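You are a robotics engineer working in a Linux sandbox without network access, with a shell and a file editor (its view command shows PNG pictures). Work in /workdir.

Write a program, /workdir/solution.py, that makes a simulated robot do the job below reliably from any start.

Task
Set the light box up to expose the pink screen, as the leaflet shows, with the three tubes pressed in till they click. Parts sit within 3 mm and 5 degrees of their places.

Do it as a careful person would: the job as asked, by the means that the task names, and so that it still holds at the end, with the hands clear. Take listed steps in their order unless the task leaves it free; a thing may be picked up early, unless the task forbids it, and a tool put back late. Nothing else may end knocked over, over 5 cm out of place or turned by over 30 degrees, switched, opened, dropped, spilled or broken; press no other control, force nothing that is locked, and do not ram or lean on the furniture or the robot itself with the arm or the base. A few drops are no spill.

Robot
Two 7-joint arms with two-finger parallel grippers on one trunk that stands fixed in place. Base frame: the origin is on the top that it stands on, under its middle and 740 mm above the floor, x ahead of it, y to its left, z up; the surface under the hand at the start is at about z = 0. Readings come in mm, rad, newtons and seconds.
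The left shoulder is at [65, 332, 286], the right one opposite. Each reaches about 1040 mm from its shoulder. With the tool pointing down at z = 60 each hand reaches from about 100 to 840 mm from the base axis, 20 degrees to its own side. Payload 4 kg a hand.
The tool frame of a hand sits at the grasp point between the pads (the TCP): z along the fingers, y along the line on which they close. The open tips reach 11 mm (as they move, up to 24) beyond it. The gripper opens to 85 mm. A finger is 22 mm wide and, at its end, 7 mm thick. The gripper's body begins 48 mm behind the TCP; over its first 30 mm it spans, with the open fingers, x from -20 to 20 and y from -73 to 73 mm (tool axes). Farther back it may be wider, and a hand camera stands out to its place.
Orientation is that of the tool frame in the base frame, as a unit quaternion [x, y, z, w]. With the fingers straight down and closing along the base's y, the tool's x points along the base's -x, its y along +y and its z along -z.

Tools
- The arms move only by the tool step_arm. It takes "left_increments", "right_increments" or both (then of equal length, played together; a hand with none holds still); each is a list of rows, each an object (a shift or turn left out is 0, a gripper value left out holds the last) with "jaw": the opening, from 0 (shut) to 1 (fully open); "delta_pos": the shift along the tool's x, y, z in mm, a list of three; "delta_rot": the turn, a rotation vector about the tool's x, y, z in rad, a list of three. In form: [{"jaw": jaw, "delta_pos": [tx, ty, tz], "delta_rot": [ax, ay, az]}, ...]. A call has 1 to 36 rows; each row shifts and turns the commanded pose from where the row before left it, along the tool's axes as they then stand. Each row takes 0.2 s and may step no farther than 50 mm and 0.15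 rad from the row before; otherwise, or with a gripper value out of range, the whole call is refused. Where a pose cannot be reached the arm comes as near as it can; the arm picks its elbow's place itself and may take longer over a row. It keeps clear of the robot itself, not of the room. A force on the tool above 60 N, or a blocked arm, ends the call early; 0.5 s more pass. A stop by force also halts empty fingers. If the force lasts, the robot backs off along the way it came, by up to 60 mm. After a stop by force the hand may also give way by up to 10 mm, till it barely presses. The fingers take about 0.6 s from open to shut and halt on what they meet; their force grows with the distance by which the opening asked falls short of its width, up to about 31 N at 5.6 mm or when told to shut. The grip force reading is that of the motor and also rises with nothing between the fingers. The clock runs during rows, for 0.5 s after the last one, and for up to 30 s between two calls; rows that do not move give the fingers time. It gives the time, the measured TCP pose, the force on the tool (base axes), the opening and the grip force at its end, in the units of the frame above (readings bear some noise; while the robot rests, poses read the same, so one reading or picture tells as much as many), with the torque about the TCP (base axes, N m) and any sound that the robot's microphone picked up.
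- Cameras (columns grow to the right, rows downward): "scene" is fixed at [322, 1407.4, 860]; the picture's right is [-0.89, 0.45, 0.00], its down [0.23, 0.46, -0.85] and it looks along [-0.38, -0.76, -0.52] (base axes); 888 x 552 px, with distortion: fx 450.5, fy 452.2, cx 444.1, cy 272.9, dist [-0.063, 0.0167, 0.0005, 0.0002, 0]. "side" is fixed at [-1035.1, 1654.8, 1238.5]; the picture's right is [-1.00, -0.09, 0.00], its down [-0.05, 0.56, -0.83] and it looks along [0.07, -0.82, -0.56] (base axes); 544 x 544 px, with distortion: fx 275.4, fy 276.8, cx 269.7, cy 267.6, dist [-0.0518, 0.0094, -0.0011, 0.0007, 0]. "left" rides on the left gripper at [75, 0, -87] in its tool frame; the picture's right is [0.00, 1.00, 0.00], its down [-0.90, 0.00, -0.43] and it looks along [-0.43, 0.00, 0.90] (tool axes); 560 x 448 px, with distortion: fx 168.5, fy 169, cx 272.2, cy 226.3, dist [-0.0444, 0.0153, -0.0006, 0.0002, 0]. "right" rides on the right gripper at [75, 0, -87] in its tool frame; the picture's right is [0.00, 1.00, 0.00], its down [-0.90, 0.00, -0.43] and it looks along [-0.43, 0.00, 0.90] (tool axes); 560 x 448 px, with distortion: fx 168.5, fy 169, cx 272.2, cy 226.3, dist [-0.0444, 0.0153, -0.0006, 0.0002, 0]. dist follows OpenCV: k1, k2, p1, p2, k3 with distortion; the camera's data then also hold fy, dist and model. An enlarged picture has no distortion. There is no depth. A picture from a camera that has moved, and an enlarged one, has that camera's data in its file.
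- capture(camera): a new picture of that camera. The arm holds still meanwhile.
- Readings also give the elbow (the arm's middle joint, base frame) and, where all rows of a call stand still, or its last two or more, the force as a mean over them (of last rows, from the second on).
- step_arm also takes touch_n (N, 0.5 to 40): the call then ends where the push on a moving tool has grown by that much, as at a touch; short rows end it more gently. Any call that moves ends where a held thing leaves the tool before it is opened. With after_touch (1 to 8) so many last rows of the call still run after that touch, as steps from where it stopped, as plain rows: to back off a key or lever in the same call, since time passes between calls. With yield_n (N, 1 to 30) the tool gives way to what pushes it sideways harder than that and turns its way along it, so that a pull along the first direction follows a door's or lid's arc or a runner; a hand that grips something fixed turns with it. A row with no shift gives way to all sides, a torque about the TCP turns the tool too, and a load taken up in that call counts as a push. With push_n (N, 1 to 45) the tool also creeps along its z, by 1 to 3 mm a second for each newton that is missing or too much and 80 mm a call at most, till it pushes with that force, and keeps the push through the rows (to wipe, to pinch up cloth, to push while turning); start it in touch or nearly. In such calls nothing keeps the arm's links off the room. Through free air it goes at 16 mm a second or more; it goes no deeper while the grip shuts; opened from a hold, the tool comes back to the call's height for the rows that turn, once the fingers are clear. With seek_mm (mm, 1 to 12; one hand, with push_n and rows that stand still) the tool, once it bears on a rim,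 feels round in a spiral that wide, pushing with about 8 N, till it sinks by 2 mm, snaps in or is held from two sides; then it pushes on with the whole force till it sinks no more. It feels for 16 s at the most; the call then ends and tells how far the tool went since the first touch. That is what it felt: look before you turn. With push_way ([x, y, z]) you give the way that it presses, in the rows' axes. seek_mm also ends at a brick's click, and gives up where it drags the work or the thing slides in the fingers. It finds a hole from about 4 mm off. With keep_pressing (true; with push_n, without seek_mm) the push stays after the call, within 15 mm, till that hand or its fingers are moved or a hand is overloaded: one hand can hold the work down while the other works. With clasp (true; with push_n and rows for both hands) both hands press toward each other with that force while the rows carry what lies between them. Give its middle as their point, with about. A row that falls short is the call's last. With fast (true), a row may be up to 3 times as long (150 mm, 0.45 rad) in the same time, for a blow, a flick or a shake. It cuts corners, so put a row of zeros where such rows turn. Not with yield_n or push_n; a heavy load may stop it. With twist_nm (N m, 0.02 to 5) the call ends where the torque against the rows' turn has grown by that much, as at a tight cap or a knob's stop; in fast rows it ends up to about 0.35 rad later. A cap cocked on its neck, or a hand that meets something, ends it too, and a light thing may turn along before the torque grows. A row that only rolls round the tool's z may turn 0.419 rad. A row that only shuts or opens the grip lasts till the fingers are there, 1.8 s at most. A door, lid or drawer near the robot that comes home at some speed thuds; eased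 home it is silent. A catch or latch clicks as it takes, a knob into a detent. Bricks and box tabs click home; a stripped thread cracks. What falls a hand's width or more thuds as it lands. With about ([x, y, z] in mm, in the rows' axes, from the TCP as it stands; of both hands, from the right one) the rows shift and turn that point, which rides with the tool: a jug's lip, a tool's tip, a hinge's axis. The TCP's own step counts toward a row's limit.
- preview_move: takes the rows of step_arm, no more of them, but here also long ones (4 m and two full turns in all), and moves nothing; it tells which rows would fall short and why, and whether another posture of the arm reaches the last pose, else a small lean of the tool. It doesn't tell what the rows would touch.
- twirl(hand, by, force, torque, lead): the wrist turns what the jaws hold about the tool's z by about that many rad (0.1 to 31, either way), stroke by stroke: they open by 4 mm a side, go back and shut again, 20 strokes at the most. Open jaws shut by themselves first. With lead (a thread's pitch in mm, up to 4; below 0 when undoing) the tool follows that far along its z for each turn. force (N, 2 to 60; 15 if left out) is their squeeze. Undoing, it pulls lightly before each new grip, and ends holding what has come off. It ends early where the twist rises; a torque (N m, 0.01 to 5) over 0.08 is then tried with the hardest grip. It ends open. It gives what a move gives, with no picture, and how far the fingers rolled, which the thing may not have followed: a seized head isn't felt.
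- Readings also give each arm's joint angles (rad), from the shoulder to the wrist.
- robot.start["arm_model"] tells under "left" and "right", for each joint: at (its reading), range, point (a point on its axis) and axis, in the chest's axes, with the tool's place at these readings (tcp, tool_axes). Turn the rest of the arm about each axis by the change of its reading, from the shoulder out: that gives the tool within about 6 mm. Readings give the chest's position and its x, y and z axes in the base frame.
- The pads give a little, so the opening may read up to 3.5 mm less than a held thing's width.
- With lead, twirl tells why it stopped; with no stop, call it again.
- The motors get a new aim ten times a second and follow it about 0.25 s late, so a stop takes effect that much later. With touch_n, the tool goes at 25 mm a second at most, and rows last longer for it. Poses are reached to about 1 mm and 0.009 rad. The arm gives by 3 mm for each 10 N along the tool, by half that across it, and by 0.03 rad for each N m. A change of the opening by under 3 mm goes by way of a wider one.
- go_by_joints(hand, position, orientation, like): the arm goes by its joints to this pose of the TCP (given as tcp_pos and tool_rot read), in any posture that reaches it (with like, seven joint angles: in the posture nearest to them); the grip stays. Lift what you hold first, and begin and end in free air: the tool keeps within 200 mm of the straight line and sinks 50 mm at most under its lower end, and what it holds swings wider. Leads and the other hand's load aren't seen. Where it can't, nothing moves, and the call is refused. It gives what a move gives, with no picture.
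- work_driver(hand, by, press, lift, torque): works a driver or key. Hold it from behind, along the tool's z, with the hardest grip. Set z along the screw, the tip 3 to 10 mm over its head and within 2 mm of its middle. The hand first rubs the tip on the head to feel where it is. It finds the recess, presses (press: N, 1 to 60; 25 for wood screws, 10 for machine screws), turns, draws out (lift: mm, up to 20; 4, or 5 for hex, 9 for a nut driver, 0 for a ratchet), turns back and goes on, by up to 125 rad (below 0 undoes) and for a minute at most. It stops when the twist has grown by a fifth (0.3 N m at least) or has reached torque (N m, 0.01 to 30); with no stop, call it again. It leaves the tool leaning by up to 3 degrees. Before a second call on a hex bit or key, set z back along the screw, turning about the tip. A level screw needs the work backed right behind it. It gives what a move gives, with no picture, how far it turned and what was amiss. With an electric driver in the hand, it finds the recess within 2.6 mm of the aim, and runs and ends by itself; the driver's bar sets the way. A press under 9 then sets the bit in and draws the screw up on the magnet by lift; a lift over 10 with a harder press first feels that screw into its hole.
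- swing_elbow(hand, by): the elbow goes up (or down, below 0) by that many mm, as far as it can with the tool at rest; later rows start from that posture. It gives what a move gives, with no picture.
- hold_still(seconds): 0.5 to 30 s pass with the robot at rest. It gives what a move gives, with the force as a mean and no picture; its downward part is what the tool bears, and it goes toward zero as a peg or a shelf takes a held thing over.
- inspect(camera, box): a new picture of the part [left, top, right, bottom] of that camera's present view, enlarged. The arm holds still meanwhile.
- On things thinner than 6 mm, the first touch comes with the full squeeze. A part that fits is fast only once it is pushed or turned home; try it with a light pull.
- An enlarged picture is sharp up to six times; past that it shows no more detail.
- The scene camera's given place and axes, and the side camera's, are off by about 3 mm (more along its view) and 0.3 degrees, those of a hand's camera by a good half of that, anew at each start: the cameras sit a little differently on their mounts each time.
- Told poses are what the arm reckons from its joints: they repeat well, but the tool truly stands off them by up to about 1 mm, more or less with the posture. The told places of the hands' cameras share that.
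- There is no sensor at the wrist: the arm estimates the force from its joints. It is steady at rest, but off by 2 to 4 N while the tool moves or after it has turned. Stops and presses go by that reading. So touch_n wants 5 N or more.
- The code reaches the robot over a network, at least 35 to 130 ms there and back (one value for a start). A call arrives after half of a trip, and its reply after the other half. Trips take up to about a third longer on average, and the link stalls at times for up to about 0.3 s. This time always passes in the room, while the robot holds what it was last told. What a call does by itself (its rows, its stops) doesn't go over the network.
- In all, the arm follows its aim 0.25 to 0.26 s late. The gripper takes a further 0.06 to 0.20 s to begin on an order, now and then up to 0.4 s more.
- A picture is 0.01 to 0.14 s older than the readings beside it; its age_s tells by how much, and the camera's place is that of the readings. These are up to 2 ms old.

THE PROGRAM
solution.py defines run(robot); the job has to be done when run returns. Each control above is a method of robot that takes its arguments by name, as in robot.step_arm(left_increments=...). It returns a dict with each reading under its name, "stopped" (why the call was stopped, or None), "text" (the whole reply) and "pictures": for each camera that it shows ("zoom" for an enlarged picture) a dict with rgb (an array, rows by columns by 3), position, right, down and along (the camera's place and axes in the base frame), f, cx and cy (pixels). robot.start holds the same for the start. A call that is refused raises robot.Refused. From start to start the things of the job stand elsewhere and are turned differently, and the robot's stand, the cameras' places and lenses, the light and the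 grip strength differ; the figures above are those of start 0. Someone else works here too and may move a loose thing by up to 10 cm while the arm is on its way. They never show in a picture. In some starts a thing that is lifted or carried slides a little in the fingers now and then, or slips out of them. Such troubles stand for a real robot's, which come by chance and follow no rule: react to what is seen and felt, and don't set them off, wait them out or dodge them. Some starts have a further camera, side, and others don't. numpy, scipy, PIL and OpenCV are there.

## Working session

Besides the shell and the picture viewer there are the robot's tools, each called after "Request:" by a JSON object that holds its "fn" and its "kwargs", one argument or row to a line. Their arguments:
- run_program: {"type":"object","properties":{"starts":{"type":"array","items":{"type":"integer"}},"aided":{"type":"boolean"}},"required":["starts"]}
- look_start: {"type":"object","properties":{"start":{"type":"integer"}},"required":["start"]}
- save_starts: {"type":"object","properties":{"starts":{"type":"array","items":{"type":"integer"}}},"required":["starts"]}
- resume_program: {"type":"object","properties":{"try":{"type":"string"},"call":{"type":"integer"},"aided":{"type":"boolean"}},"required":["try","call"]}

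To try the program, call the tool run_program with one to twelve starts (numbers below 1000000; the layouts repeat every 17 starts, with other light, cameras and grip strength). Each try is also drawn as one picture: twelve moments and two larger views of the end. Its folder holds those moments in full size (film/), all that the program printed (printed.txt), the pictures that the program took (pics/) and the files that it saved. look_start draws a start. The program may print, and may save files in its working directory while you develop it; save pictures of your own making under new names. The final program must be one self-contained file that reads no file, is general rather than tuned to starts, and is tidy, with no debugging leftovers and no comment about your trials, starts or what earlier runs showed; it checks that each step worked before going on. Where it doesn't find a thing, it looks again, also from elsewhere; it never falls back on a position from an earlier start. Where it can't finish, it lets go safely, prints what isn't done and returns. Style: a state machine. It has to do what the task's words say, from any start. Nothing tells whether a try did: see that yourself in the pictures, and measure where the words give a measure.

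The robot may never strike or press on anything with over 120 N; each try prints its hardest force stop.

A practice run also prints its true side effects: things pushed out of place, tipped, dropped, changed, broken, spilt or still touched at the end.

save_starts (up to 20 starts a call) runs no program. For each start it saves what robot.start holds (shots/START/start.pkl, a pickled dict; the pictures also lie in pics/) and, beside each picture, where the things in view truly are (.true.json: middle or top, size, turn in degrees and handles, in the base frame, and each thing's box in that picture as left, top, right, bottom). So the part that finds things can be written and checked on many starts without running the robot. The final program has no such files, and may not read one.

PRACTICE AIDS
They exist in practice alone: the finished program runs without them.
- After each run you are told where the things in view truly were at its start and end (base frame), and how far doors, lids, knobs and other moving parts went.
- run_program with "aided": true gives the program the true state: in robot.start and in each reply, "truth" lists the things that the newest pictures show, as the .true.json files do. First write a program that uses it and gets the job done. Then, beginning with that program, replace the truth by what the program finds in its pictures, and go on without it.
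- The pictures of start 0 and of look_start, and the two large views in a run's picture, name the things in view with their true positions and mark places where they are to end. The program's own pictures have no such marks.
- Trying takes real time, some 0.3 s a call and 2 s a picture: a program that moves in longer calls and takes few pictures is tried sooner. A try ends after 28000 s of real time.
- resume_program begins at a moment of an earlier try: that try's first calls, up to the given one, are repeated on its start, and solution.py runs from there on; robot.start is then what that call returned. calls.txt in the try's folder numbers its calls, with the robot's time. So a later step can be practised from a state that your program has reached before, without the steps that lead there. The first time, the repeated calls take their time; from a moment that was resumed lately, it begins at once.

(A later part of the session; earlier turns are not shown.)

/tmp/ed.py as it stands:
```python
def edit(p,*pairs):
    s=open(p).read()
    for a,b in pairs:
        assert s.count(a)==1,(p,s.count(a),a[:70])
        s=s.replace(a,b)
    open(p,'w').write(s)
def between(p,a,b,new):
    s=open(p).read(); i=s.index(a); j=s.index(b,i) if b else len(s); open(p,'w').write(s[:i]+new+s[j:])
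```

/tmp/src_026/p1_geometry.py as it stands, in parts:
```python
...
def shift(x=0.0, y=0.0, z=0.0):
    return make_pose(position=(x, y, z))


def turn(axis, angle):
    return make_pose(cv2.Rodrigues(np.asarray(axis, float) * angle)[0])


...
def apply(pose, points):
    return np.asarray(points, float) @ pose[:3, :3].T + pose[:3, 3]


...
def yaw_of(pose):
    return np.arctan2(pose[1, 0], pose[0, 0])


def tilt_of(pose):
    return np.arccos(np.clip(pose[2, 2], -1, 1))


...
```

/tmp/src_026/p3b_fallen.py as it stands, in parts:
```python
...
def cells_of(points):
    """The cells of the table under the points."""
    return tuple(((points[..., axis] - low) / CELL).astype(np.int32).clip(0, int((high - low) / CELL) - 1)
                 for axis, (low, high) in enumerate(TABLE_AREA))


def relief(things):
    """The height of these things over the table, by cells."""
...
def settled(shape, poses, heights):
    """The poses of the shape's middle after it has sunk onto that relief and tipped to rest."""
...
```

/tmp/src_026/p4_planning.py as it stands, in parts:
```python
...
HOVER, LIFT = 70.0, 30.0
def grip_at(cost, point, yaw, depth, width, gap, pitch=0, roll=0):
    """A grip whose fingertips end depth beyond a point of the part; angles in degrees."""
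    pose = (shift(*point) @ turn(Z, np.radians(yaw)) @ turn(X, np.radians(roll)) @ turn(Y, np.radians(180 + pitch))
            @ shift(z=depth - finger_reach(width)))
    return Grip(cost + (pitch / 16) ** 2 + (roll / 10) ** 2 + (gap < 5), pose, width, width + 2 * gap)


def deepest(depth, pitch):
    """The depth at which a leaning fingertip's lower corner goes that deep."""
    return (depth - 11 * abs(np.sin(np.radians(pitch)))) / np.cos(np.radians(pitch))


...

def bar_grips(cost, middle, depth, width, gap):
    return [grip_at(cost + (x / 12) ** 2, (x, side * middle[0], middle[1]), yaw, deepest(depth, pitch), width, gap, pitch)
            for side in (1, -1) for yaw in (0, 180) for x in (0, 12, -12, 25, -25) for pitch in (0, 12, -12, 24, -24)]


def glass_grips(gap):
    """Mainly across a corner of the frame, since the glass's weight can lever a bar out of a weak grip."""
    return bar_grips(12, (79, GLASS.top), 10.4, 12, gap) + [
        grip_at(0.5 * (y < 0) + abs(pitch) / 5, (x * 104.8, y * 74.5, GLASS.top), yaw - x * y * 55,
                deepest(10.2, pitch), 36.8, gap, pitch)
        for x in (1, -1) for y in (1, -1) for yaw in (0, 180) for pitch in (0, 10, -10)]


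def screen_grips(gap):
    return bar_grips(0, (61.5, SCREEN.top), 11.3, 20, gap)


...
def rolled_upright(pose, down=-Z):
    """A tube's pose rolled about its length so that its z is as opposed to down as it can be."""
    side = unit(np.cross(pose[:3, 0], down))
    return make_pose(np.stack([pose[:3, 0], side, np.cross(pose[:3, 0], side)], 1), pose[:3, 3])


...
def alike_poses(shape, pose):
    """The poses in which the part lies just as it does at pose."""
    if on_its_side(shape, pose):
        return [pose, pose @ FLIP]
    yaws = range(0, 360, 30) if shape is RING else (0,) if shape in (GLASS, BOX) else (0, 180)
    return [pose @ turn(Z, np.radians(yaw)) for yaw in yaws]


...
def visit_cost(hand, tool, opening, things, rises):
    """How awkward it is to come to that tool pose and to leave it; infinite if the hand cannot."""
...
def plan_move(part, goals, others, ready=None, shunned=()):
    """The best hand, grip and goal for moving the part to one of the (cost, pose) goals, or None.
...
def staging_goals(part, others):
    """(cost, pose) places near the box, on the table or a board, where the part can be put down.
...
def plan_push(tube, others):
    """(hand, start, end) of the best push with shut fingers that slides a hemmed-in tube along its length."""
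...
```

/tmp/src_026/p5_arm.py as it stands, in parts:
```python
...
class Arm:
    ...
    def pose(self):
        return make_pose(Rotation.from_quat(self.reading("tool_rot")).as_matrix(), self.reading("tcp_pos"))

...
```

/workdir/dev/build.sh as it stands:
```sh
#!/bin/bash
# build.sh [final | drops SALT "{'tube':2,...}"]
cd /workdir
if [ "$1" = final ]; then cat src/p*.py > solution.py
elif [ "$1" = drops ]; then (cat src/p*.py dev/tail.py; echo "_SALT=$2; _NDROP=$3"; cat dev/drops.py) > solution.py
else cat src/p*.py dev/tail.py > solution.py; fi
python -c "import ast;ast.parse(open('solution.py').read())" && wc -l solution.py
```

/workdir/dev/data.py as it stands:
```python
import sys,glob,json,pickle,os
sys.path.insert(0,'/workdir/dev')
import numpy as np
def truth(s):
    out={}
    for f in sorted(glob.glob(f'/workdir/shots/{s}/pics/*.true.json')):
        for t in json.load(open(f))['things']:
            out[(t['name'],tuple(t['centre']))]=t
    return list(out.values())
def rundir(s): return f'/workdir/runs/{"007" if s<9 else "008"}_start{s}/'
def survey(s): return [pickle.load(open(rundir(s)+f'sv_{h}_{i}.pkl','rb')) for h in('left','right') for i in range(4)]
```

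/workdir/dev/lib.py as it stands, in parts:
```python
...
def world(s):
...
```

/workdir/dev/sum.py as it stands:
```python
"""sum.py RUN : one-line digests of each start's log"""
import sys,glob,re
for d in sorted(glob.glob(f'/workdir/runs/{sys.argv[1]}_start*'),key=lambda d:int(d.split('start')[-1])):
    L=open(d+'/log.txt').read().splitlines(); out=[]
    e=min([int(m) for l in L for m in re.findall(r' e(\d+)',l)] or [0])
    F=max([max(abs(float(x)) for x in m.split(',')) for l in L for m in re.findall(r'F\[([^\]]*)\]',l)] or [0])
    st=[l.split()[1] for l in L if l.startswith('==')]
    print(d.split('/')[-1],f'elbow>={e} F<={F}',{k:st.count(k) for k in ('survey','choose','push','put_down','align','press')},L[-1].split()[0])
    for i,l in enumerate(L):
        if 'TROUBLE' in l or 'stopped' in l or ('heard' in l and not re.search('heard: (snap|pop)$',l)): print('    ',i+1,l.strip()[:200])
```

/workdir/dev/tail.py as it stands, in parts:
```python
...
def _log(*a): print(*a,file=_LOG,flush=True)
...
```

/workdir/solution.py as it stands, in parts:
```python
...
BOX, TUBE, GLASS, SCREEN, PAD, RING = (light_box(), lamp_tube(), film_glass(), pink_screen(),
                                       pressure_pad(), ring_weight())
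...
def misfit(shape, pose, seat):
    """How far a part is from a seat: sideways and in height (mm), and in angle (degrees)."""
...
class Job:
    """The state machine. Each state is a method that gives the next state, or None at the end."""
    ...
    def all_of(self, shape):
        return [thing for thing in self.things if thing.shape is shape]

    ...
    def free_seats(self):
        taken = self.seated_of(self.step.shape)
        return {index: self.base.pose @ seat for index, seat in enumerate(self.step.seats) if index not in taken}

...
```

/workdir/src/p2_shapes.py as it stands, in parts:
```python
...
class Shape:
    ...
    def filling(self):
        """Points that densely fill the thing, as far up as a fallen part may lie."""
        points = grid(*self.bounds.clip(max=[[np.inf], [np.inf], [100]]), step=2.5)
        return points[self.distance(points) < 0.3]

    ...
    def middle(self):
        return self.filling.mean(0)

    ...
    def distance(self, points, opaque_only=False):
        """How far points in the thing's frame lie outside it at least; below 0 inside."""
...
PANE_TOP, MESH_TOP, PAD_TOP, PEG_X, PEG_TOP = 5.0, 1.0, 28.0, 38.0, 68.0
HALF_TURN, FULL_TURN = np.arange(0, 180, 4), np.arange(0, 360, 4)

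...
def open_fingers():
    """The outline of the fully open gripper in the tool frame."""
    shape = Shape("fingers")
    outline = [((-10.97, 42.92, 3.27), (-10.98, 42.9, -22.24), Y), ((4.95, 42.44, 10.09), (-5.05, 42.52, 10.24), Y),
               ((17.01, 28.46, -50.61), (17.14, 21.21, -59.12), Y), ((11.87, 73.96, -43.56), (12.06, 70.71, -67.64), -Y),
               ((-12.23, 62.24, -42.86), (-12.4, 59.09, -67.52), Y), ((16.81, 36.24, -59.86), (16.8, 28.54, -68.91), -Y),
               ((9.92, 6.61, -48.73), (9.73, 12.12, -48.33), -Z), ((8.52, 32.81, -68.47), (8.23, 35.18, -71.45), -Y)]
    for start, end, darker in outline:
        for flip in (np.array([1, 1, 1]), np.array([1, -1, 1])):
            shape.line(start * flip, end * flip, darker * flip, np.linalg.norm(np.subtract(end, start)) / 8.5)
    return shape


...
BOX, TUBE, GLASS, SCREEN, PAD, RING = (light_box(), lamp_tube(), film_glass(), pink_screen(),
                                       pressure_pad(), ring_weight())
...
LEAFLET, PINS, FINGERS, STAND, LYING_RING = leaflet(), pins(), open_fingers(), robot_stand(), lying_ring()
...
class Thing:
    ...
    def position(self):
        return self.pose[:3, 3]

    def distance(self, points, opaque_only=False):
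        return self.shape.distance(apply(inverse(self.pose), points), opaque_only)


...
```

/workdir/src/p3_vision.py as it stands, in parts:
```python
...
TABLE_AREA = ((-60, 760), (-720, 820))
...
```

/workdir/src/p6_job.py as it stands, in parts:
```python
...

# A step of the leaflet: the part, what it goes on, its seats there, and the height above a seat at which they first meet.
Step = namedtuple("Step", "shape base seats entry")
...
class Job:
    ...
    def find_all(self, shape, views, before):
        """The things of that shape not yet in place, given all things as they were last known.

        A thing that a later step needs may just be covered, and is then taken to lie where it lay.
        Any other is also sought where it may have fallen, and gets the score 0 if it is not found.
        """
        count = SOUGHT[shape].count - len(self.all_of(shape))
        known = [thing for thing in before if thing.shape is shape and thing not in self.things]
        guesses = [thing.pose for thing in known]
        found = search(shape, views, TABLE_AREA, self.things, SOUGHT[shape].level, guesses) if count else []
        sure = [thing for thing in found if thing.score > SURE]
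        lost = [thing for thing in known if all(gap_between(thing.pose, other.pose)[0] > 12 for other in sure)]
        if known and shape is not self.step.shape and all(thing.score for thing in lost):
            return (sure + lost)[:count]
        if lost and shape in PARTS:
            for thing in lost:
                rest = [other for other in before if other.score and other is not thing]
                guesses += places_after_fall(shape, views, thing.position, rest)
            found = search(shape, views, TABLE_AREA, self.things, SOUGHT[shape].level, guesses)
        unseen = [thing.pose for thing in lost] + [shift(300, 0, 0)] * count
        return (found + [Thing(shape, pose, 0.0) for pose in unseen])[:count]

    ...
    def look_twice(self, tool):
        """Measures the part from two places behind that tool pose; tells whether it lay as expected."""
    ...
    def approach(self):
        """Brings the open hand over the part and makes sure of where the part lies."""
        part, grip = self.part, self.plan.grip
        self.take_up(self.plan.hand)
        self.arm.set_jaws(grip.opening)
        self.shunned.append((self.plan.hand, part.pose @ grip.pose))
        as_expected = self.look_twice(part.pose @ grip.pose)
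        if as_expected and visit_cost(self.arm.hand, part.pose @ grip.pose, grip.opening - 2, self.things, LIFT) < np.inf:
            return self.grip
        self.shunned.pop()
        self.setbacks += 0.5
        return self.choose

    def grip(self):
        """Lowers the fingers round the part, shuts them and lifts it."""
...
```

Request:
{"fn": "run_program", "kwargs": {
  "starts": [25]
}}

```text
start 25: the program ran to its end; ended at 630 s after 410 calls; force stops 0; side effects: none; picture: runs/027_start25/film.png
truly, at the start (base frame, mm): framed film glass middle [441.0, 358.0, 17.0], turned -91.0 degrees; coated screen middle [423.0, -180.0, 21.0], turned 14.0 degrees; pressure pad middle [173.0, -106.0, 41.0], turned 122.0 degrees; ring weight middle [241.0, -256.0, 23.0], turned -124.0 degrees; ring weight middle [468.0, -323.0, 23.0], turned 147.0 degrees; lamp tube middle [221.0, 125.0, 8.0], turned 89.0 degrees; lamp tube middle [166.0, 257.0, 8.0], turned 104.0 degrees; lamp tube middle [263.0, 289.0, 17.0], turned 96.0 degrees; light box leaflet middle [648.0, 70.0, 133.0], turned -90.0 degrees; tube board middle [376.0, 359.0, 12.0], turned -91.0 degrees; pad board middle [361.0, -217.0, 5.0], turned -88.0 degrees; light box middle [361.0, 65.0, 33.0], turned -90.0 degrees; yellow towel middle [618.0, -311.0, 26.0], its own corners [[628.0, -323.0, 3.0], [631.0, -421.0, 28.0], [616.0, -394.0, 52.0], [680.0, -198.0, 10.0]], 21% lying open
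truly, at the end (base frame, mm): framed film glass middle [360.0, 66.0, 60.0], turned -90.0 degrees; coated screen middle [360.0, 66.0, 69.0], turned -90.0 degrees; pressure pad middle [361.0, 66.0, 92.0], turned 90.0 degrees; ring weight middle [361.0, 28.0, 100.0], turned -34.0 degrees; ring weight middle [361.0, 104.0, 100.0], turned -107.0 degrees; lamp tube middle [405.0, 65.0, 30.0], turned 90.0 degrees; white tray middle [98.0, -630.0, 18.0], turned -90.0 degrees; folded blue t-shirt middle [130.0, 795.0, 31.0], turned -89.0 degrees; folded blue t-shirt middle [140.0, 799.0, 10.0], turned -91.0 degrees; folded green shorts middle [367.0, -620.0, 24.0], turned -89.0 degrees; folded green shorts middle [359.0, -623.0, 8.0], turned -91.0 degrees; blue t-shirt middle [380.0, 682.0, 36.0], its own corners (two of the hem, then the upper outer ends) [[301.0, 683.0, 2.0], [373.0, 693.0, 2.0], [427.0, 590.0, 1.0], [325.0, 765.0, 1.0]], the middle of its top edge [463.0, 669.0, 5.0], 19% lying open
the tube is in place
the tube is in place
the tube is in place
the film glass is in place
the screen is in place
the pad is in place
carry: stopped in row 10 (right hand): the held thing left the tool; the commanded pose is now the measured one
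the ring is in place
the ring is in place
the light box is set up
```

```bash
cd /workdir; grep -n " 19[4-9]\.\| 20[0-3]\." runs/026_start25/calls.txt | cut -c1-140 | head
```

```text
123:123 194.8 s step_arm
124:124 195.9 s hold_still
125:125 197.2 s step_arm
126:126 198.6 s step_arm
127:127 199.5 s step_arm
128:128 201.5 s step_arm
129:129 203.1 s step_arm
```

```bash
cd /workdir; cat > dev/resumed.py <<'E'

# ---- dev: take over what is already seated at a resumed moment
_sv2=Job.survey
def _s2(self):
    first=self.surveys==0
    r=_sv2(self)
    if first:
        for part in self.all_of(TUBE):
            for index,seat in self.free_seats().items():
                if np.all(np.less(misfit(TUBE,part.pose,seat),(6,8,6))): self.seated[part]=index; part.pose=seat; self.arm.clicks+=1
        _log('   resumed with',len(self.seated))
    return r
_s2.__name__='survey'; Job.survey=_s2
E
cat src/p*.py dev/tail.py dev/resumed.py > solution.py
```

```text
(no output)
```

Request:
{"fn": "resume_program", "kwargs": {
  "try": "026_start25",
  "call": 129
}}

```text
start 25: the program ran to its end; ended at 658 s after 312 calls; force stops 0; side effects: none; picture: runs/028_start25/film.png
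truly, at the start (base frame, mm): framed film glass middle [441.0, 358.0, 17.0], turned -91.0 degrees; coated screen middle [423.0, -180.0, 21.0], turned 14.0 degrees; pressure pad middle [173.0, -106.0, 41.0], turned 122.0 degrees; ring weight middle [241.0, -256.0, 23.0], turned -124.0 degrees; ring weight middle [468.0, -323.0, 23.0], turned 147.0 degrees; lamp tube middle [221.0, 125.0, 8.0], turned 89.0 degrees; lamp tube middle [166.0, 257.0, 8.0], turned 104.0 degrees; lamp tube middle [263.0, 289.0, 17.0], turned 96.0 degrees; light box leaflet middle [648.0, 70.0, 133.0], turned -90.0 degrees; tube board middle [376.0, 359.0, 12.0], turned -91.0 degrees; pad board middle [361.0, -217.0, 5.0], turned -88.0 degrees; light box middle [361.0, 65.0, 33.0], turned -90.0 degrees; yellow towel middle [618.0, -311.0, 26.0], its own corners [[628.0, -323.0, 3.0], [631.0, -421.0, 28.0], [616.0, -394.0, 52.0], [680.0, -198.0, 10.0]], 21% lying open
truly, at the end (base frame, mm): framed film glass middle [360.0, 66.0, 60.0], turned -90.0 degrees; coated screen middle [360.0, 66.0, 69.0], turned -90.0 degrees; pressure pad middle [360.0, 66.0, 92.0], turned 90.0 degrees; ring weight middle [360.0, 28.0, 100.0], turned -34.0 degrees; ring weight middle [361.0, 105.0, 100.0], turned -123.0 degrees; lamp tube middle [405.0, 65.0, 30.0], turned 90.0 degrees; white tray middle [98.0, -630.0, 18.0], turned -90.0 degrees; folded blue t-shirt middle [130.0, 795.0, 31.0], turned -89.0 degrees; folded blue t-shirt middle [140.0, 799.0, 10.0], turned -91.0 degrees; folded green shorts middle [367.0, -620.0, 24.0], turned -89.0 degrees; folded green shorts middle [359.0, -623.0, 8.0], turned -91.0 degrees; blue t-shirt middle [380.0, 682.0, 36.0], its own corners (two of the hem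, then the upper outer ends) [[301.0, 683.0, 2.0], [373.0, 693.0, 2.0], [427.0, 590.0, 1.0], [325.0, 765.0, 1.0]], the middle of its top edge [463.0, 669.0, 5.0], 19% lying open
the tube is in place
the film glass is in place
the screen is in place
the pad is in place
the ring is in place
the ring is in place
the light box is set up
```

```bash
cd /workdir; awk 'NR>=18 && NR<=75' runs/028_start25/log.txt | cut -c1-190 | grep -v "board\|leaflet"; python dev/sum.py 027; grep -n -B3 -A1 "left the tool" runs/027_start25/log.txt | cut -c1-200; grep -A45 "left the tool" runs/027_start25/log.txt | grep "ring\|BELIEF" | cut -c1-220
```

```text
   search#6 ring v0-7:  [ 241.2 -256.3    6.9] yaw -0.0 tilt 0.7 sc 0.71 |  [ 469.  -322.9    7.4] yaw -0.0 tilt 0.4 sc 0.67
   BELIEF [([406.0, 67.0, 24.0], 90, 1, 0.65), ([361.0, 66.0, 22.0], 91, 2, 0.62), ([73.0, 284.0, 13.0], 74, 5, 0.57)]
   resumed with 2
== choose  cpu 18
   plan tube [ 72.8 284.2  13.1] yaw 73.6 tilt 4.7 sc 0.57 left cost 13.1 at [-52.8  -0.4   1.7] lean 27 open 31 staging [170.  156.1   8. ]
== approach tube cpu 20
  276.9 l step 2J [259.9, 129.8, 289.6] F[-2.4, 2.6, -0.5] w30.8 G0 q3=-0.1 q7=-0.8 e706 
  281.3 l go_b 0 [124.2, 69.3, 250.0] F[-2.4, 1.5, -0.6] w30.8 G0 q3=-0.0 q7=0.5 e676 
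  283.1 l step 6 [117.5, 145.5, 122.2] F[-1.6, 1.9, -1.7] w30.8 G0 q3=0.0 q7=0.5 e660 
   search#9 tube v8-8:  [ 72.9 285.7  14.4] yaw 74.0 tilt 5.7 sc 0.50
  288.0 l step 13 [61.2, 198.7, 69.8] F[-0.1, 1.7, 1.1] w30.8 G0 q3=-0.0 q7=0.4 e643 
   search#10 tube v9-10:  [ 72.  286.6  13.7] yaw 76.3 tilt 5.2 sc 0.64
   search#11 tube v8-10:  [ 71.5 285.1  10.1] yaw 76.4 tilt 2.3 sc 0.61
== grip tube cpu 23
  291.8 l step 1 [63.8, 207.0, 59.1] F[-0.9, 0.9, -1.6] w30.8 G0 q3=-0.0 q7=0.4 e640 
  294.6 l step 11 T6 [61.3, 221.9, 30.8] F[0.6, 1.6, 0.3] w30.8 G0 q3=-0.0 q7=0.4 e616 
  295.9 l step 2J [61.3, 221.8, 30.9] F[0.4, 0.8, 0.4] w16.0 G37 q3=-0.0 q7=0.4 e616 
  297.5 l step 5 [62.0, 221.7, 60.5] F[0.9, -0.1, -1.7] w16.0 G36 q3=-0.1 q7=0.4 e645 
== carry tube cpu 23
   fit#12 held v[11] tube [ 72.  285.5  39.3] yaw 76.5 tilt 1.2 sc 0.12 d [ 0.4 -0.  -0.5] [-0.   0.9  0.2]
   fit#13 held v[11] tube [ 71.5 286.   36.2] yaw 77.0 tilt -1.3 sc 0.14 d [ 0.7  0.6 -3.7] [-0.   3.5  0.8]
  301.3 l step 10 [170.9, 93.2, 57.9] F[-0.4, 2.0, 0.8] w16.0 G37 q3=0.1 q7=0.3 e626 
== put_down tube cpu 23
   fit#14 held v[12] tube [170.6 156.8  33.6] yaw 90.2 tilt -0.9 sc 0.18 d [ 0.5  0.4 -0.3] [-0.   0.6  0.5]
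   fit#15 held v[12] tube [171.  153.5  22.8] yaw 89.7 tilt -11.8 sc 0.48 d [ -2.7   2.2 -11. ] [ 0.  11.4  2.3]
  305.3 l step 13 T6 [170.1, 90.0, 31.0] F[-0.7, -0.7, 2.1] w16.0 G37 q3=0.1 q7=0.2 e581 TOUCH
  306.6 l step 2J [170.8, 90.7, 30.9] F[-0.3, -1.3, 1.1] w24.8 G0 q3=0.2 q7=0.2 e580 
  308.0 l step 4 [170.6, 77.0, 51.0] F[-0.4, 0.0, -0.2] w24.8 G0 q3=0.1 q7=0.2 e589 
  308.9 l step 2 [170.4, 52.8, 90.3] F[-0.3, -0.6, -1.4] w24.8 G0 q3=0.1 q7=0.2 e605 
== choose tube cpu 23
   plan tube [169.9 154.9  11. ] yaw 90.1 tilt -3.0 sc 0.57 right cost 1.1 at [-0.   0.  -5.2] lean 0 open 31  [316.8  66.1  29.5]
== approach tube cpu 23
  311.3 l step 8 [170.5, -50.6, 250.2] F[-0.2, -1.2, -0.8] w24.8 G0 q3=0.1 q7=0.2 e614 
  319.7 l go_b 0 [79.8, 544.9, 339.8] F[-0.4, -0.2, -0.8] w24.8 G0 q3=0.1 q7=1.5 e696 
  321.1 r step 2J [80.3, -545.0, 340.4] F[1.1, -0.7, 0.4] w31.2 G0 q3=0.1 q7=1.4 e695 
  328.4 r go_b 0 [224.1, 167.9, 249.6] F[-0.7, 0.2, 0.7] w31.2 G0 q3=-0.0 q7=0.3 e635 
  330.0 r step 5 [226.5, 162.6, 149.9] F[-0.5, 0.6, 0.9] w31.2 G0 q3=-0.0 q7=0.3 e615 
  330.7 r step 1 [225.2, 161.9, 149.6] F[-1.6, 0.8, -1.4] w31.2 G0 q3=-0.0 q7=0.3 e616 
   search#16 tube v13-13:  [172.2 155.6  12.1] yaw 90.5 tilt -3.9 sc 0.72
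  334.2 r step 6 [170.5, 157.9, 74.8] F[-0.4, -0.3, 0.6] w31.2 G0 q3=-0.0 q7=0.2 e596 
   search#17 tube v14-15:  [173.5 155.7   9.7] yaw 89.5 tilt -2.0 sc 0.73
   search#18 tube v13-15:  [173.3 156.1   8.7] yaw 89.5 tilt -1.2 sc 0.70
== grip tube cpu 26
  338.1 r step 1 [173.5, 157.4, 60.2] F[-1.4, 0.6, -1.4] w31.2 G0 q3=-0.0 q7=0.2 e594 
  340.9 r step 11 T6 [173.5, 157.1, 27.9] F[0.9, -0.3, 1.1] w31.2 G0 q3=-0.0 q7=0.2 e577 
  342.2 r step 2J [174.0, 157.0, 27.7] F[0.3, -0.3, 0.8] w15.2 G37 q3=-0.0 q7=0.2 e577 
  343.8 r step 5 [173.3, 156.9, 58.0] F[0.1, -1.6, -0.1] w15.2 G37 q3=-0.0 q7=0.2 e594 
== carry tube cpu 26
   fit#19 held v[16] tube [173.1 157.   37.6] yaw 89.3 tilt -1.5 sc 0.61 d [ 1.1  0.2 -1. ] [ 0.   0.4 -0.3]
   fit#20 held v[16] tube [173.3 155.   32.9] yaw 89.3 tilt -3.6 sc 0.75 d [-0.8  0.  -5.7] [-0.   2.5 -0.2]
  348.2 r step 12 [318.3, 66.8, 97.1] F[0.9, -0.4, 1.8] w15.2 G36 q3=-0.1 q7=0.6 e629 
  349.0 r step 1 [316.8, 67.3, 97.1] F[0.2, -1.9, 1.2] w15.2 G36 q3=-0.1 q7=0.6 e631 
== align tube cpu 26
   fit#21 held v[17] tube [317.2  67.   72.3] yaw 90.2 tilt 0.0 sc 0.58 d [-0.1 -0.2 -0.1] [-0.   0.1  0.3]
   fit#22 held v[17] tube [316.9  69.7  77.8] yaw 90.5 tilt 3.9 sc 0.68 d [2.6 0.1 5.4] [ 0.  -3.7  0.5]
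   fit#23 measure_base v[17] light box [361.9  65.3  -1.1] yaw -90.0 tilt 0.1 sc 0.79 d [ 0.8  1.1 -0.6] [-0.   0.  -0.1]
027_start25 elbow>=499 F<=10.4 {'survey': 2, 'choose': 10, 'push': 0, 'put_down': 0, 'align': 8, 'press': 2} 630.2
     336 423.1 r step 28 [497.3, -201.6, 97.6] F[0.0, 2.2, 0.1] w0.0 G29 q3=-0.1 q7=-2.3 e633 stopped in row 10 (right hand): the held thing left the tool; the commanded pose is now the measured one
     337 !! TROUBLE stopped in row 10 (right hand): the held thing left the tool; the commanded pose is now the measured one
333-== carry ring cpu 47
334-   fit#111 held v[79] ring [ 468.1 -323.    38.4] yaw -0.0 tilt 0.3 sc 0.78 d [-0.1 -0.3 -0. ] [-0.3  0.3 -0. ]
335-   fit#112 held v[79] ring [ 468.  -323.1   38.5] yaw -0.0 tilt 0.4 sc 0.78 d [-0.2 -0.4  0.1] [-0.4  0.4 -0. ]
336:  423.1 r step 28 [497.3, -201.6, 97.6] F[0.0, 2.2, 0.1] w0.0 G29 q3=-0.1 q7=-2.3 e633 stopped in row 10 (right hand): the held thing left the tool; the commanded pose is now the measured one
337:!! TROUBLE stopped in row 10 (right hand): the held thing left the tool; the commanded pose is now the measured one
338-== recover ring cpu 47
== recover ring cpu 47
== survey ring cpu 47
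   search#115 ring v80-87:  [ 242.  -255.3    6.9] yaw 0.0 tilt 0.6 sc 0.69 |  [ 484.2 -271.2    6.1] yaw 0.0 tilt 0.5 sc 0.63
   search#116 ring v80-87:  [ 242.  -255.3    6.9] yaw 0.0 tilt 0.6 sc 0.69 |  [ 484.2 -271.2    6.1] yaw 0.0 tilt 0.5 sc 0.63
   BELIEF [([242.0, -255.0, 21.0], 0, 1, 0.69), ([484.0, -271.0, 20.0], 0, 0, 0.63)]
== choose ring cpu 76
   plan ring [ 484.2 -271.2    6.1] yaw 0.0 tilt 0.5 sc 0.63 right cost 0.4 at [0.  0.  4.2] lean 0 open 58  [359.8 105.5  86.4]
== approach ring cpu 76
   search#119 ring v88-88:  [ 485.2 -270.3    6.7] yaw -0.1 tilt 3.7 sc 0.69
   search#120 ring v89-90:  [ 483.1 -271.5    8.3] yaw -0.0 tilt 0.3 sc 0.79
   search#121 ring v88-90:  [ 483.1 -271.8    8.9] yaw 0.0 tilt 0.4 sc 0.75
== grip ring cpu 77
== carry ring cpu 78
   fit#122 held v[91] ring [ 482.9 -272.7   38.1] yaw 0.0 tilt 0.2 sc 0.76 d [ 0.1 -0.2 -0.8] [-0.2  0.1  0. ]
   fit#123 held v[91] ring [ 483.  -272.3   37.6] yaw 0.0 tilt 0.2 sc 0.77 d [ 0.2  0.1 -1.2] [-0.2  0.1  0. ]
== align ring cpu 78
   fit#124 held v[92] ring [359.9 105.9 149. ] yaw 90.0 tilt 1.1 sc 0.82 d [ 0.1  0.  -0.1] [-0.2  0.   0. ]
   fit#125 held v[92] ring [359.8 105.9 148.9] yaw 90.0 tilt 1.1 sc 0.83 d [ 0.1  0.1 -0.3] [-0.2  0.   0. ]
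```

```bash
cd /workdir; cat > /tmp/mc2.py <<'E'
import sys; sys.path.insert(0,'/workdir/dev')
from lib import *
from multiprocessing import Pool
np.set_printoptions(suppress=True,precision=0)
def gd(g):
    p=g.pose; z=p[:3,2]; return f'at{(p[:3,3]+z*24).round().astype(int).tolist()} lean{np.degrees(np.arccos(-z[2])):.0f} o{g.opening-g.width:.0f}'
def setup(k):
    r=np.random.default_rng(k); s=k%17; W=world(s); box=[t for t in W if t.shape is BOX][0]
    G={TUBE:[box.pose@shift(0,y,30) for y in(0,44,-44)],GLASS:[box.pose@shift(z=52)],SCREEN:[box.pose@shift(z=57)],PAD:[box.pose@shift(z=58)],RING:[box.pose@shift(x,0,86) for x in(38,-38)]}
    parts=[]
    for sh in G:
        l=[t for t in W if t.shape is sh]; r.shuffle(l); parts+=[(t,G[sh][i]) for i,t in enumerate(l)]
    j=r.integers(len(parts))
    for t,g in parts[:j]: t.pose=g
    t,g=parts[j]; o=[x for x in W if x is not t]; H=relief([x for x in o if x.shape is not STAND])
    for _ in range(40):
        a=r.uniform(0,6.283); d=r.uniform(40,100)
        p=shift(t.position[0]+d*np.cos(a),t.position[1]+d*np.sin(a),0)@turn(Z,yaw_of(t.pose)+r.uniform(-.5,.5))
        P=apply(p,t.shape.filling[::7]); h=H[cells_of(P)]
        if h.max()<11 and P[:,0].min()>-45:
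            m=settled(t.shape,(p@shift(*t.shape.middle))[None],H)[0]@shift(*-t.shape.middle)
            t.pose=rolled_upright(m) if t.shape is TUBE else m
            if t.shape is RING and tilt_of(m)>.5: continue
            return s,t,o,[(0,q) for q in alike_poses(t.shape,g)]
def case(k):
    c=setup(k)
    if c is None: return k,'none','',''
    s,t,o,goals=c; t0=time.time()
    pl=plan_move(t,goals,o); how='direct'
    if not pl: pl=plan_move(t,staging_goals(t,o),o); how='staging'
    if not pl: how='push' if t.shape is TUBE and plan_push(t,o) else 'FAIL'
    st=[x for x in o if x.shape is STAND][0]; ins=(st.distance(apply(t.pose,t.shape.filling))<0).mean()
    return k,how,t.shape.name,f'L{s} {t.position} yaw {np.degrees(yaw_of(t.pose)):.0f} in stand {ins:.2f} '+(f'{pl.hand} c{pl.cost:.1f} {gd(pl.grip)}' if pl else '')+f' {time.time()-t0:.0f}s'
if __name__=='__main__':
    from collections import Counter
    ks=range(int(sys.argv[1])) if ',' not in sys.argv[1] else [int(x) for x in sys.argv[1].split(',') if x]
    C=Counter()
    with Pool(2) as P:
        for k,how,n,txt in P.imap_unordered(case,ks):
            C[n,how]+=1
            if how=='FAIL' or ',' in sys.argv[1] or how=='staging' and n!='tube': print(k,how,n,txt,flush=True)
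    print(sorted(C.items()))
E
OMP_NUM_THREADS=1 OPENBLAS_NUM_THREADS=1 timeout 570 python /tmp/mc2.py 680
```

```text
195 FAIL tube L8 [189. 237.   8.] yaw 104 in stand 0.00  8s
[(('', 'none'), 4), (('film glass', 'direct'), 83), (('pad', 'direct'), 80), (('ring', 'direct'), 175), (('screen', 'direct'), 108), (('tube', 'FAIL'), 1), (('tube', 'direct'), 224), (('tube', 'push'), 2), (('tube', 'staging'), 3)]
```

```bash
cd /workdir; cat > /tmp/mc2b.py <<'E'
exec(open('/tmp/mc2.py').read().split("if __name__")[0])
import collections
L=[];N=collections.Counter()
for k in range(2400):
    c=setup(k)
    if not c: continue
    s,t,o,g=c; st=[x for x in o if x.shape is STAND][0]; dd=st.distance(apply(t.pose,t.shape.filling[::3])); N[t.shape.name]+=1
    if dd.min()<5: L.append((k,t.shape.name,round((dd<0).mean(),2)))
print(N,len(L)); print(','.join(str(k) for k,n,f in L)); print(collections.Counter(n for k,n,f in L))
E
OMP_NUM_THREADS=1 timeout 500 python /tmp/mc2b.py | tee /tmp/mc2b.txt | grep -v "^[0-9]"
```

```text
Counter({'tube': 850, 'ring': 626, 'screen': 320, 'film glass': 306, 'pad': 285}) 141
Counter({'tube': 93, 'pad': 33, 'ring': 15})
```

```bash
cd /workdir; OMP_NUM_THREADS=1 OPENBLAS_NUM_THREADS=1 timeout 570 python /tmp/mc2.py $(grep "^[0-9]" /tmp/mc2b.txt) > /tmp/mc2c.txt; tail -1 /tmp/mc2c.txt; grep "FAIL\|push" /tmp/mc2c.txt | head -30; grep "direct\|staging" /tmp/mc2c.txt | grep "in stand 0\.[2-9]\|in stand 1" | head -30
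```

```text
[(('pad', 'direct'), 33), (('ring', 'FAIL'), 6), (('ring', 'direct'), 9), (('tube', 'FAIL'), 1), (('tube', 'direct'), 85), (('tube', 'staging'), 7)]
1007 FAIL ring L4 [  42. -289.    0.] yaw 94 in stand 0.56  1s
1184 FAIL ring L11 [  91. -335.    0.] yaw 33 in stand 0.92  1s
1245 FAIL ring L4 [  64. -345.    0.] yaw 77 in stand 1.00  1s
1511 FAIL tube L15 [ 81. 296.   8.] yaw 68 in stand 0.45  2s
1568 FAIL ring L4 [  59. -300.    0.] yaw 72 in stand 0.95  1s
1747 FAIL ring L13 [  76. -356.    0.] yaw 84 in stand 0.96  1s
2003 FAIL ring L14 [  55. -307.    0.] yaw -74 in stand 1.00  1s
[(('pad', 'direct'), 33), (('ring', 'FAIL'), 6), (('ring', 'direct'), 9), (('tube', 'FAIL'), 1), (('tube', 'direct'), 85), (('tube', 'staging'), 7)]
68 direct tube L0 [151. 303.  13.] yaw 159 in stand 0.20 left c8.8 at[-3, 0, 4] lean38 o16 1s
137 direct tube L1 [148. 299.  13.] yaw -26 in stand 0.21 right c6.4 at[24, 0, -1] lean24 o16 0s
182 direct tube L12 [139. 343.   8.] yaw -155 in stand 0.29 left c9.0 at[-3, 0, 4] lean38 o16 0s
445 direct tube L3 [ 83. 300.   8.] yaw -62 in stand 0.56 left c8.5 at[25, 0, 1] lean38 o16 0s
467 direct tube L8 [ 97. 306.   8.] yaw 110 in stand 0.52 left c8.5 at[-25, 0, 1] lean38 o16 0s
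749 direct tube L1 [138. 355.  13.] yaw -10 in stand 0.23 right c9.0 at[38, 0, -1] lean24 o16 0s
692 direct tube L12 [128. 356.   8.] yaw 165 in stand 0.24 left c10.5 at[-15, -1, 4] lean40 o16 7s
786 staging tube L4 [ 89. 339.   8.] yaw -87 in stand 0.46 left c13.3 at[-53, 0, 1] lean38 o16 2s
888 direct tube L4 [ 81. 364.   8.] yaw -85 in stand 0.55 left c12.2 at[-27, 0, 4] lean38 o16 1s
882 staging tube L15 [ 90. 298.   8.] yaw 78 in stand 0.40 left c15.6 at[-41, -1, 4] lean40 o16 1s
909 direct tube L8 [102. 299.   8.] yaw 88 in stand 0.23 left c10.7 at[-27, 0, 4] lean38 o16 0s
900 staging tube L16 [ 85. 345.   8.] yaw 88 in stand 0.52 left c15.3 at[53, 0, 1] lean38 o16 1s
950 direct tube L15 [ 97. 355.   8.] yaw 87 in stand 0.40 left c14.2 at[27, -1, 4] lean40 o7 1s
973 staging tube L4 [ 92. 345.   8.] yaw -97 in stand 0.47 left c12.3 at[-39, 0, 1] lean38 o16 1s
1082 direct tube L11 [ 98. 377.   8.] yaw 88 in stand 0.39 left c10.0 at[15, 0, 4] lean38 o16 0s
1102 direct tube L14 [144. 309.   8.] yaw 156 in stand 0.25 right c6.5 at[-24, 0, -1] lean24 o16 0s
1187 direct tube L14 [131. 328.   8.] yaw -165 in stand 0.34 left c8.9 at[-15, 0, 4] lean38 o16 0s
1191 direct tube L1 [136. 297.   8.] yaw -52 in stand 0.20 left c6.8 at[1, 0, 1] lean38 o16 0s
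1227 direct tube L3 [ 97. 376.   8.] yaw -90 in stand 0.39 left c9.6 at[-15, 0, 4] lean38 o16 1s
1300 direct tube L8 [ 67. 261.   8.] yaw 89 in stand 0.36 left c7.1 at[-1, 0, 1] lean38 o16 0s
1334 direct tube L8 [ 84. 269.   8.] yaw 109 in stand 0.38 left c7.0 at[-13, 0, 1] lean38 o16 0s
1338 direct tube L12 [125. 306.   8.] yaw 18 in stand 0.25 left c9.6 at[3, 0, 4] lean38 o16 0s
1384 direct pad L7 [ 123. -298.    5.] yaw -8 in stand 0.22 right c6.0 at[32, -3, 42] lean30 o16 0s
1510 direct ring L14 [  98. -302.    0.] yaw -107 in stand 0.47 right c10.4 at[-2, 1, 19] lean45 o16 0s
1650 direct tube L1 [116. 336.   8.] yaw -11 in stand 0.44 left c7.4 at[13, 0, 1] lean38 o16 0s
1724 direct pad L7 [ 139. -324.    5.] yaw 24 in stand 0.20 right c6.0 at[31, 0, 42] lean30 o16 0s
1758 direct pad L7 [ 135. -343.    5.] yaw -12 in stand 0.24 right c5.9 at[31, 0, 42] lean30 o16 0s
1767 direct tube L16 [122. 288.   8.] yaw 121 in stand 0.29 right c8.2 at[-38, 0, -1] lean24 o16 0s
1823 staging tube L4 [ 81. 352.   8.] yaw -81 in stand 0.53 left c12.3 at[-39, 0, 1] lean38 o16 1s
1890 staging tube L3 [ 80. 324.   8.] yaw -107 in stand 0.54 left c18.0 at[-65, 0, 1] lean38 o16 1s
```

```bash
cd /workdir; ls runs | head -8; ls runs/001_start0 runs/002_start0 runs/003_start0 2>/dev/null | head -50 | paste -s | cut -c1-900; ls pics | head; python - <<'E'
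import json
for t in json.load(open('shots/0/pics/000_scene.true.json')) if isinstance(json.load(open('shots/0/pics/000_scene.true.json')),list) else json.load(open('shots/0/pics/000_scene.true.json')).items():
    print(str(t)[:700])
    
E
```

```text
002_start0
003_start0
004_start0
004_start3
005_start0
006_start0
007_start0
007_start1
runs/002_start0:	calls.txt	film	film.png	leaf0.pkl	leaf0.png	leaf_00.pkl	leaf_00.png	leaf_01.pkl	leaf_01.png	leaf_02.pkl	leaf_02.png	leaf_03.pkl	leaf_03.png	leaf_10.pkl	leaf_10.png	leaf_11.pkl	leaf_11.png	leaf_12.pkl	leaf_12.png	leaf_13.pkl	leaf_13.png	pics	printed.txt	solution.py		runs/003_start0:	box0.pkl	box0.png	box1.pkl	box1.png	box_all.pkl	box_all.png	box_clipL.pkl	box_clipL.png	box_clipL2.pkl	box_clipL2.png	box_clipR.pkl	box_clipR.png	box_pinL.pkl	box_pinL.png	box_pinL2.pkl	box_pinL2.png	box_pinR.pkl	box_pinR.png	calls.txt	film	film.png	gl0.pkl	gl0.png
box.png
leaf.png
m.png
o.png
ov_a.png
ov_b.png
ov_c.png
parts.png
('time_s', 0.0)
('things', [{'name': 'framed film glass', 'centre': [398.0, 382.0, 17.0], 'size': [240.0, 170.0, 16.0], 'yaw': -86.0, 'tilt': 0, 'foot_top_z': [9.0, 25.0], 'box': [207, 336, 291, 420]}, {'name': 'coated screen', 'centre': [435.0, -227.0, 21.0], 'size': [189.0, 143.0, 24.0], 'yaw': -87.0, 'tilt': 0, 'foot_top_z': [9.0, 33.0], 'box': [195, 252, 243, 291]}, {'name': 'pressure pad', 'centre': [286.0, -204.0, 43.0], 'size': [146.0, 100.0, 68.0], 'yaw': 104.0, 'tilt': 0, 'foot_top_z': [9.0, 77.0], 'box': [241, 246, 281, 278]}, {'name': 'ring weight', 'centre': [61.0, -139.0, 14.0], 'size': [42.0, 42.0, 28.0], 'yaw': 61.0, 'tilt': 0, 'foot_top_z': [0.0, 28.0], 'box': [317, 254, 330, 266]}, {'name':
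```

View /workdir/pics/leaf.png

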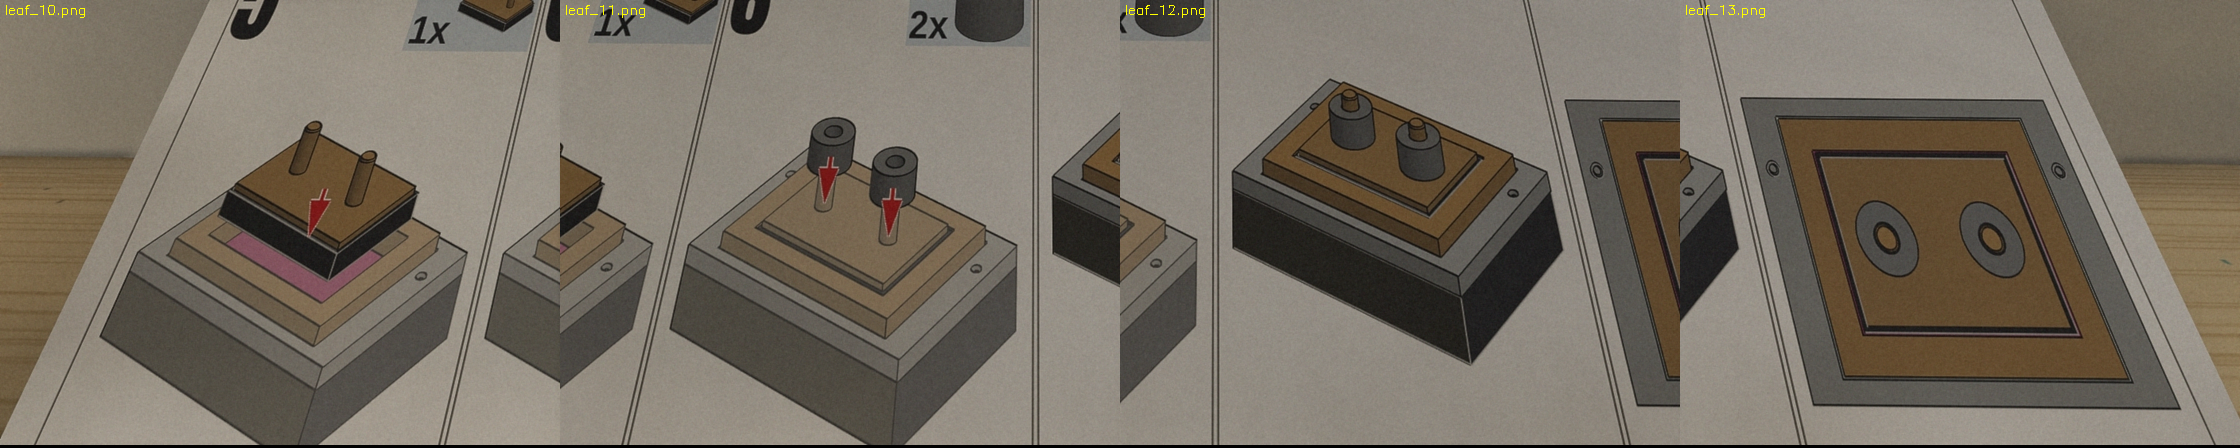

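```bash
cd /workdir; dev/build.sh final; awk 'length>120{print FILENAME":"FNR": "length}' src/*.py; python - <<'E'
import ast,re
s=open('solution.py').read(); t=ast.parse(s)
names=set()
for n in ast.walk(t):
    if isinstance(n,(ast.FunctionDef,ast.ClassDef)): names.add(n.name)
    if isinstance(n,ast.Name) and isinstance(n.ctx,ast.Store): names.add(n.id)
    if isinstance(n,ast.Attribute) and isinstance(n.ctx,ast.Store): names.add(n.attr)
    if isinstance(n,ast.alias): names.add(n.asname or n.name)
print([n for n in names if len(re.findall(r'\b'+n+r'\b',s))<2])
E
cat dev/drops.py
```

```text
1867 solution.py
src/p2_shapes.py:280: 121
src/p2_shapes.py:281: 121
src/p4_planning.py:128: 122
src/p6_job.py:5: 122
src/p6_job.py:451: 122
['FULL_TURN']

# ======== DEV ONLY: forced drops
_DROP={'row':None,'done':[]}; _RNG=[None]
_carry_to=Job.carry_to
def _ct(self,goal,height):
    arm=self.arm; sh=self.part.shape
    if _RNG[0] is None: _RNG[0]=np.random.default_rng(int(abs(np.array(arm.robot.start['left_tcp_pos'])).sum()*10)+_SALT)
    if _sys._getframe(1).f_code.co_name=='carry' and not self.staging and _DROP['done'].count(sh.name)<_NDROP.get(sh.name,0):
        poses=route(arm.hand,arm.pose,self.tool_over(goal,height),arm.width,self.others(self.part),self.held)
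        if poses:
            box=self.stack[0]
            def out(p):
                c=apply(inverse(box.pose)@p@self.held.pose,sh.middle); return max(abs(c[0])-120,abs(c[1])-85)
            o=np.array([out(p) for p in poses]); w=0.15+((o<50)&(o>-45)); w[:1]=0
            k=_RNG[0].choice(len(poses),p=w/w.sum()); _DROP['done'].append(sh.name)
            arm.follow(poses[:max(k-8,1)])
            aims=[arm.aim]+poses[max(k-8,1):k+2]
            rows=[{"delta_pos":apply(inverse(a),b[:3,3]).tolist(),"delta_rot":rotation_between(a,b).tolist()} for a,b in zip(aims,aims[1:])]
            rows=[r for r in rows if np.linalg.norm(r['delta_pos'])<49 and np.linalg.norm(r['delta_rot'])<0.149] or [{}]
            rows[max(len(rows)-3,0)]['jaw']=min((arm.width+16)/85,1)
            arm.call('step_arm',**{arm.hand+'_increments':rows}); arm.aim=arm.pose
            raise Trouble(f'FORCED DROP {sh.name} out={o[k]:.0f}')
    return _carry_to(self,goal,height)
Job.carry_to=_ct
```

```bash
cd /workdir; python - <<'E'
import sys; sys.path.insert(0,'dev')
from ed import *
edit('src/p2_shapes.py',
("HALF_TURN, FULL_TURN = np.arange(0, 180, 4), np.arange(0, 360, 4)","HALF_TURN = np.arange(0, 180, 4)"))
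between('src/p2_shapes.py','    outline = [((-10.97','    for start, end, darker in outline','''    outline = [((-10.97, 42.92, 3.27), (-10.98, 42.9, -22.24), Y),
               ((4.95, 42.44, 10.09), (-5.05, 42.52, 10.24), Y),
               ((17.01, 28.46, -50.61), (17.14, 21.21, -59.12), Y),
               ((11.87, 73.96, -43.56), (12.06, 70.71, -67.64), -Y),
               ((-12.23, 62.24, -42.86), (-12.4, 59.09, -67.52), Y),
               ((16.81, 36.24, -59.86), (16.8, 28.54, -68.91), -Y),
               ((9.92, 6.61, -48.73), (9.73, 12.12, -48.33), -Z),
               ((8.52, 32.81, -68.47), (8.23, 35.18, -71.45), -Y)]
''')
edit('src/p4_planning.py',
("""def bar_grips(cost, middle, depth, width, gap):
    return [grip_at(cost + (x / 12) ** 2, (x, side * middle[0], middle[1]), yaw, deepest(depth, pitch), width, gap, pitch)
""","""def bar_grips(cost, y, top, depth, width, gap):
    \"\"\"Across either long bar of a frame, whose middles lie at plus and minus y.\"\"\"
    return [grip_at(cost + (x / 12) ** 2, (x, side * y, top), yaw, deepest(depth, pitch), width, gap, pitch)
"""),
("bar_grips(12, (79, GLASS.top), 10.4, 12, gap)","bar_grips(12, 79, GLASS.top, 10.4, 12, gap)"),
("bar_grips(0, (61.5, SCREEN.top), 11.3, 20, gap)","bar_grips(0, 61.5, SCREEN.top, 11.3, 20, gap)"))
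edit('src/p6_job.py',
("# A step of the leaflet: the part, what it goes on, its seats there, and the height above a seat at which they first meet.",
 "# A step of the leaflet: the part, what it goes on, its seats there, and how high over a seat they first meet."),
("""        as_expected = self.look_twice(part.pose @ grip.pose)
        if as_expected and visit_cost(self.arm.hand, part.pose @ grip.pose, grip.opening - 2, self.things, LIFT) < np.inf:
            return self.grip
""","""        as_expected = self.look_twice(part.pose @ grip.pose)
        cost = visit_cost(self.arm.hand, part.pose @ grip.pose, grip.opening - 2, self.things, LIFT)
        if as_expected and cost < np.inf:
            return self.grip
"""),
("""        Any other is also sought where it may have fallen, and gets the score 0 if it is not found.
""","""        Any other is also sought where it may have fallen. If it is not found it gets the score 0,
        and its pose then only tells the next survey where to search most closely.
"""),
("""        unseen = [thing.pose for thing in lost] + [shift(300, 0, 0)] * count
""","""        unseen = [thing.pose for thing in lost] + [shift(*np.mean(TABLE_AREA, 1))] * count
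"""))
E
dev/build.sh drops 7 "{'tube':2,'film glass':1,'screen':1,'pad':2,'ring':2}"; rm -rf /tmp/src_029; cp -r src /tmp/src_029
```

```text
1971 solution.py
```

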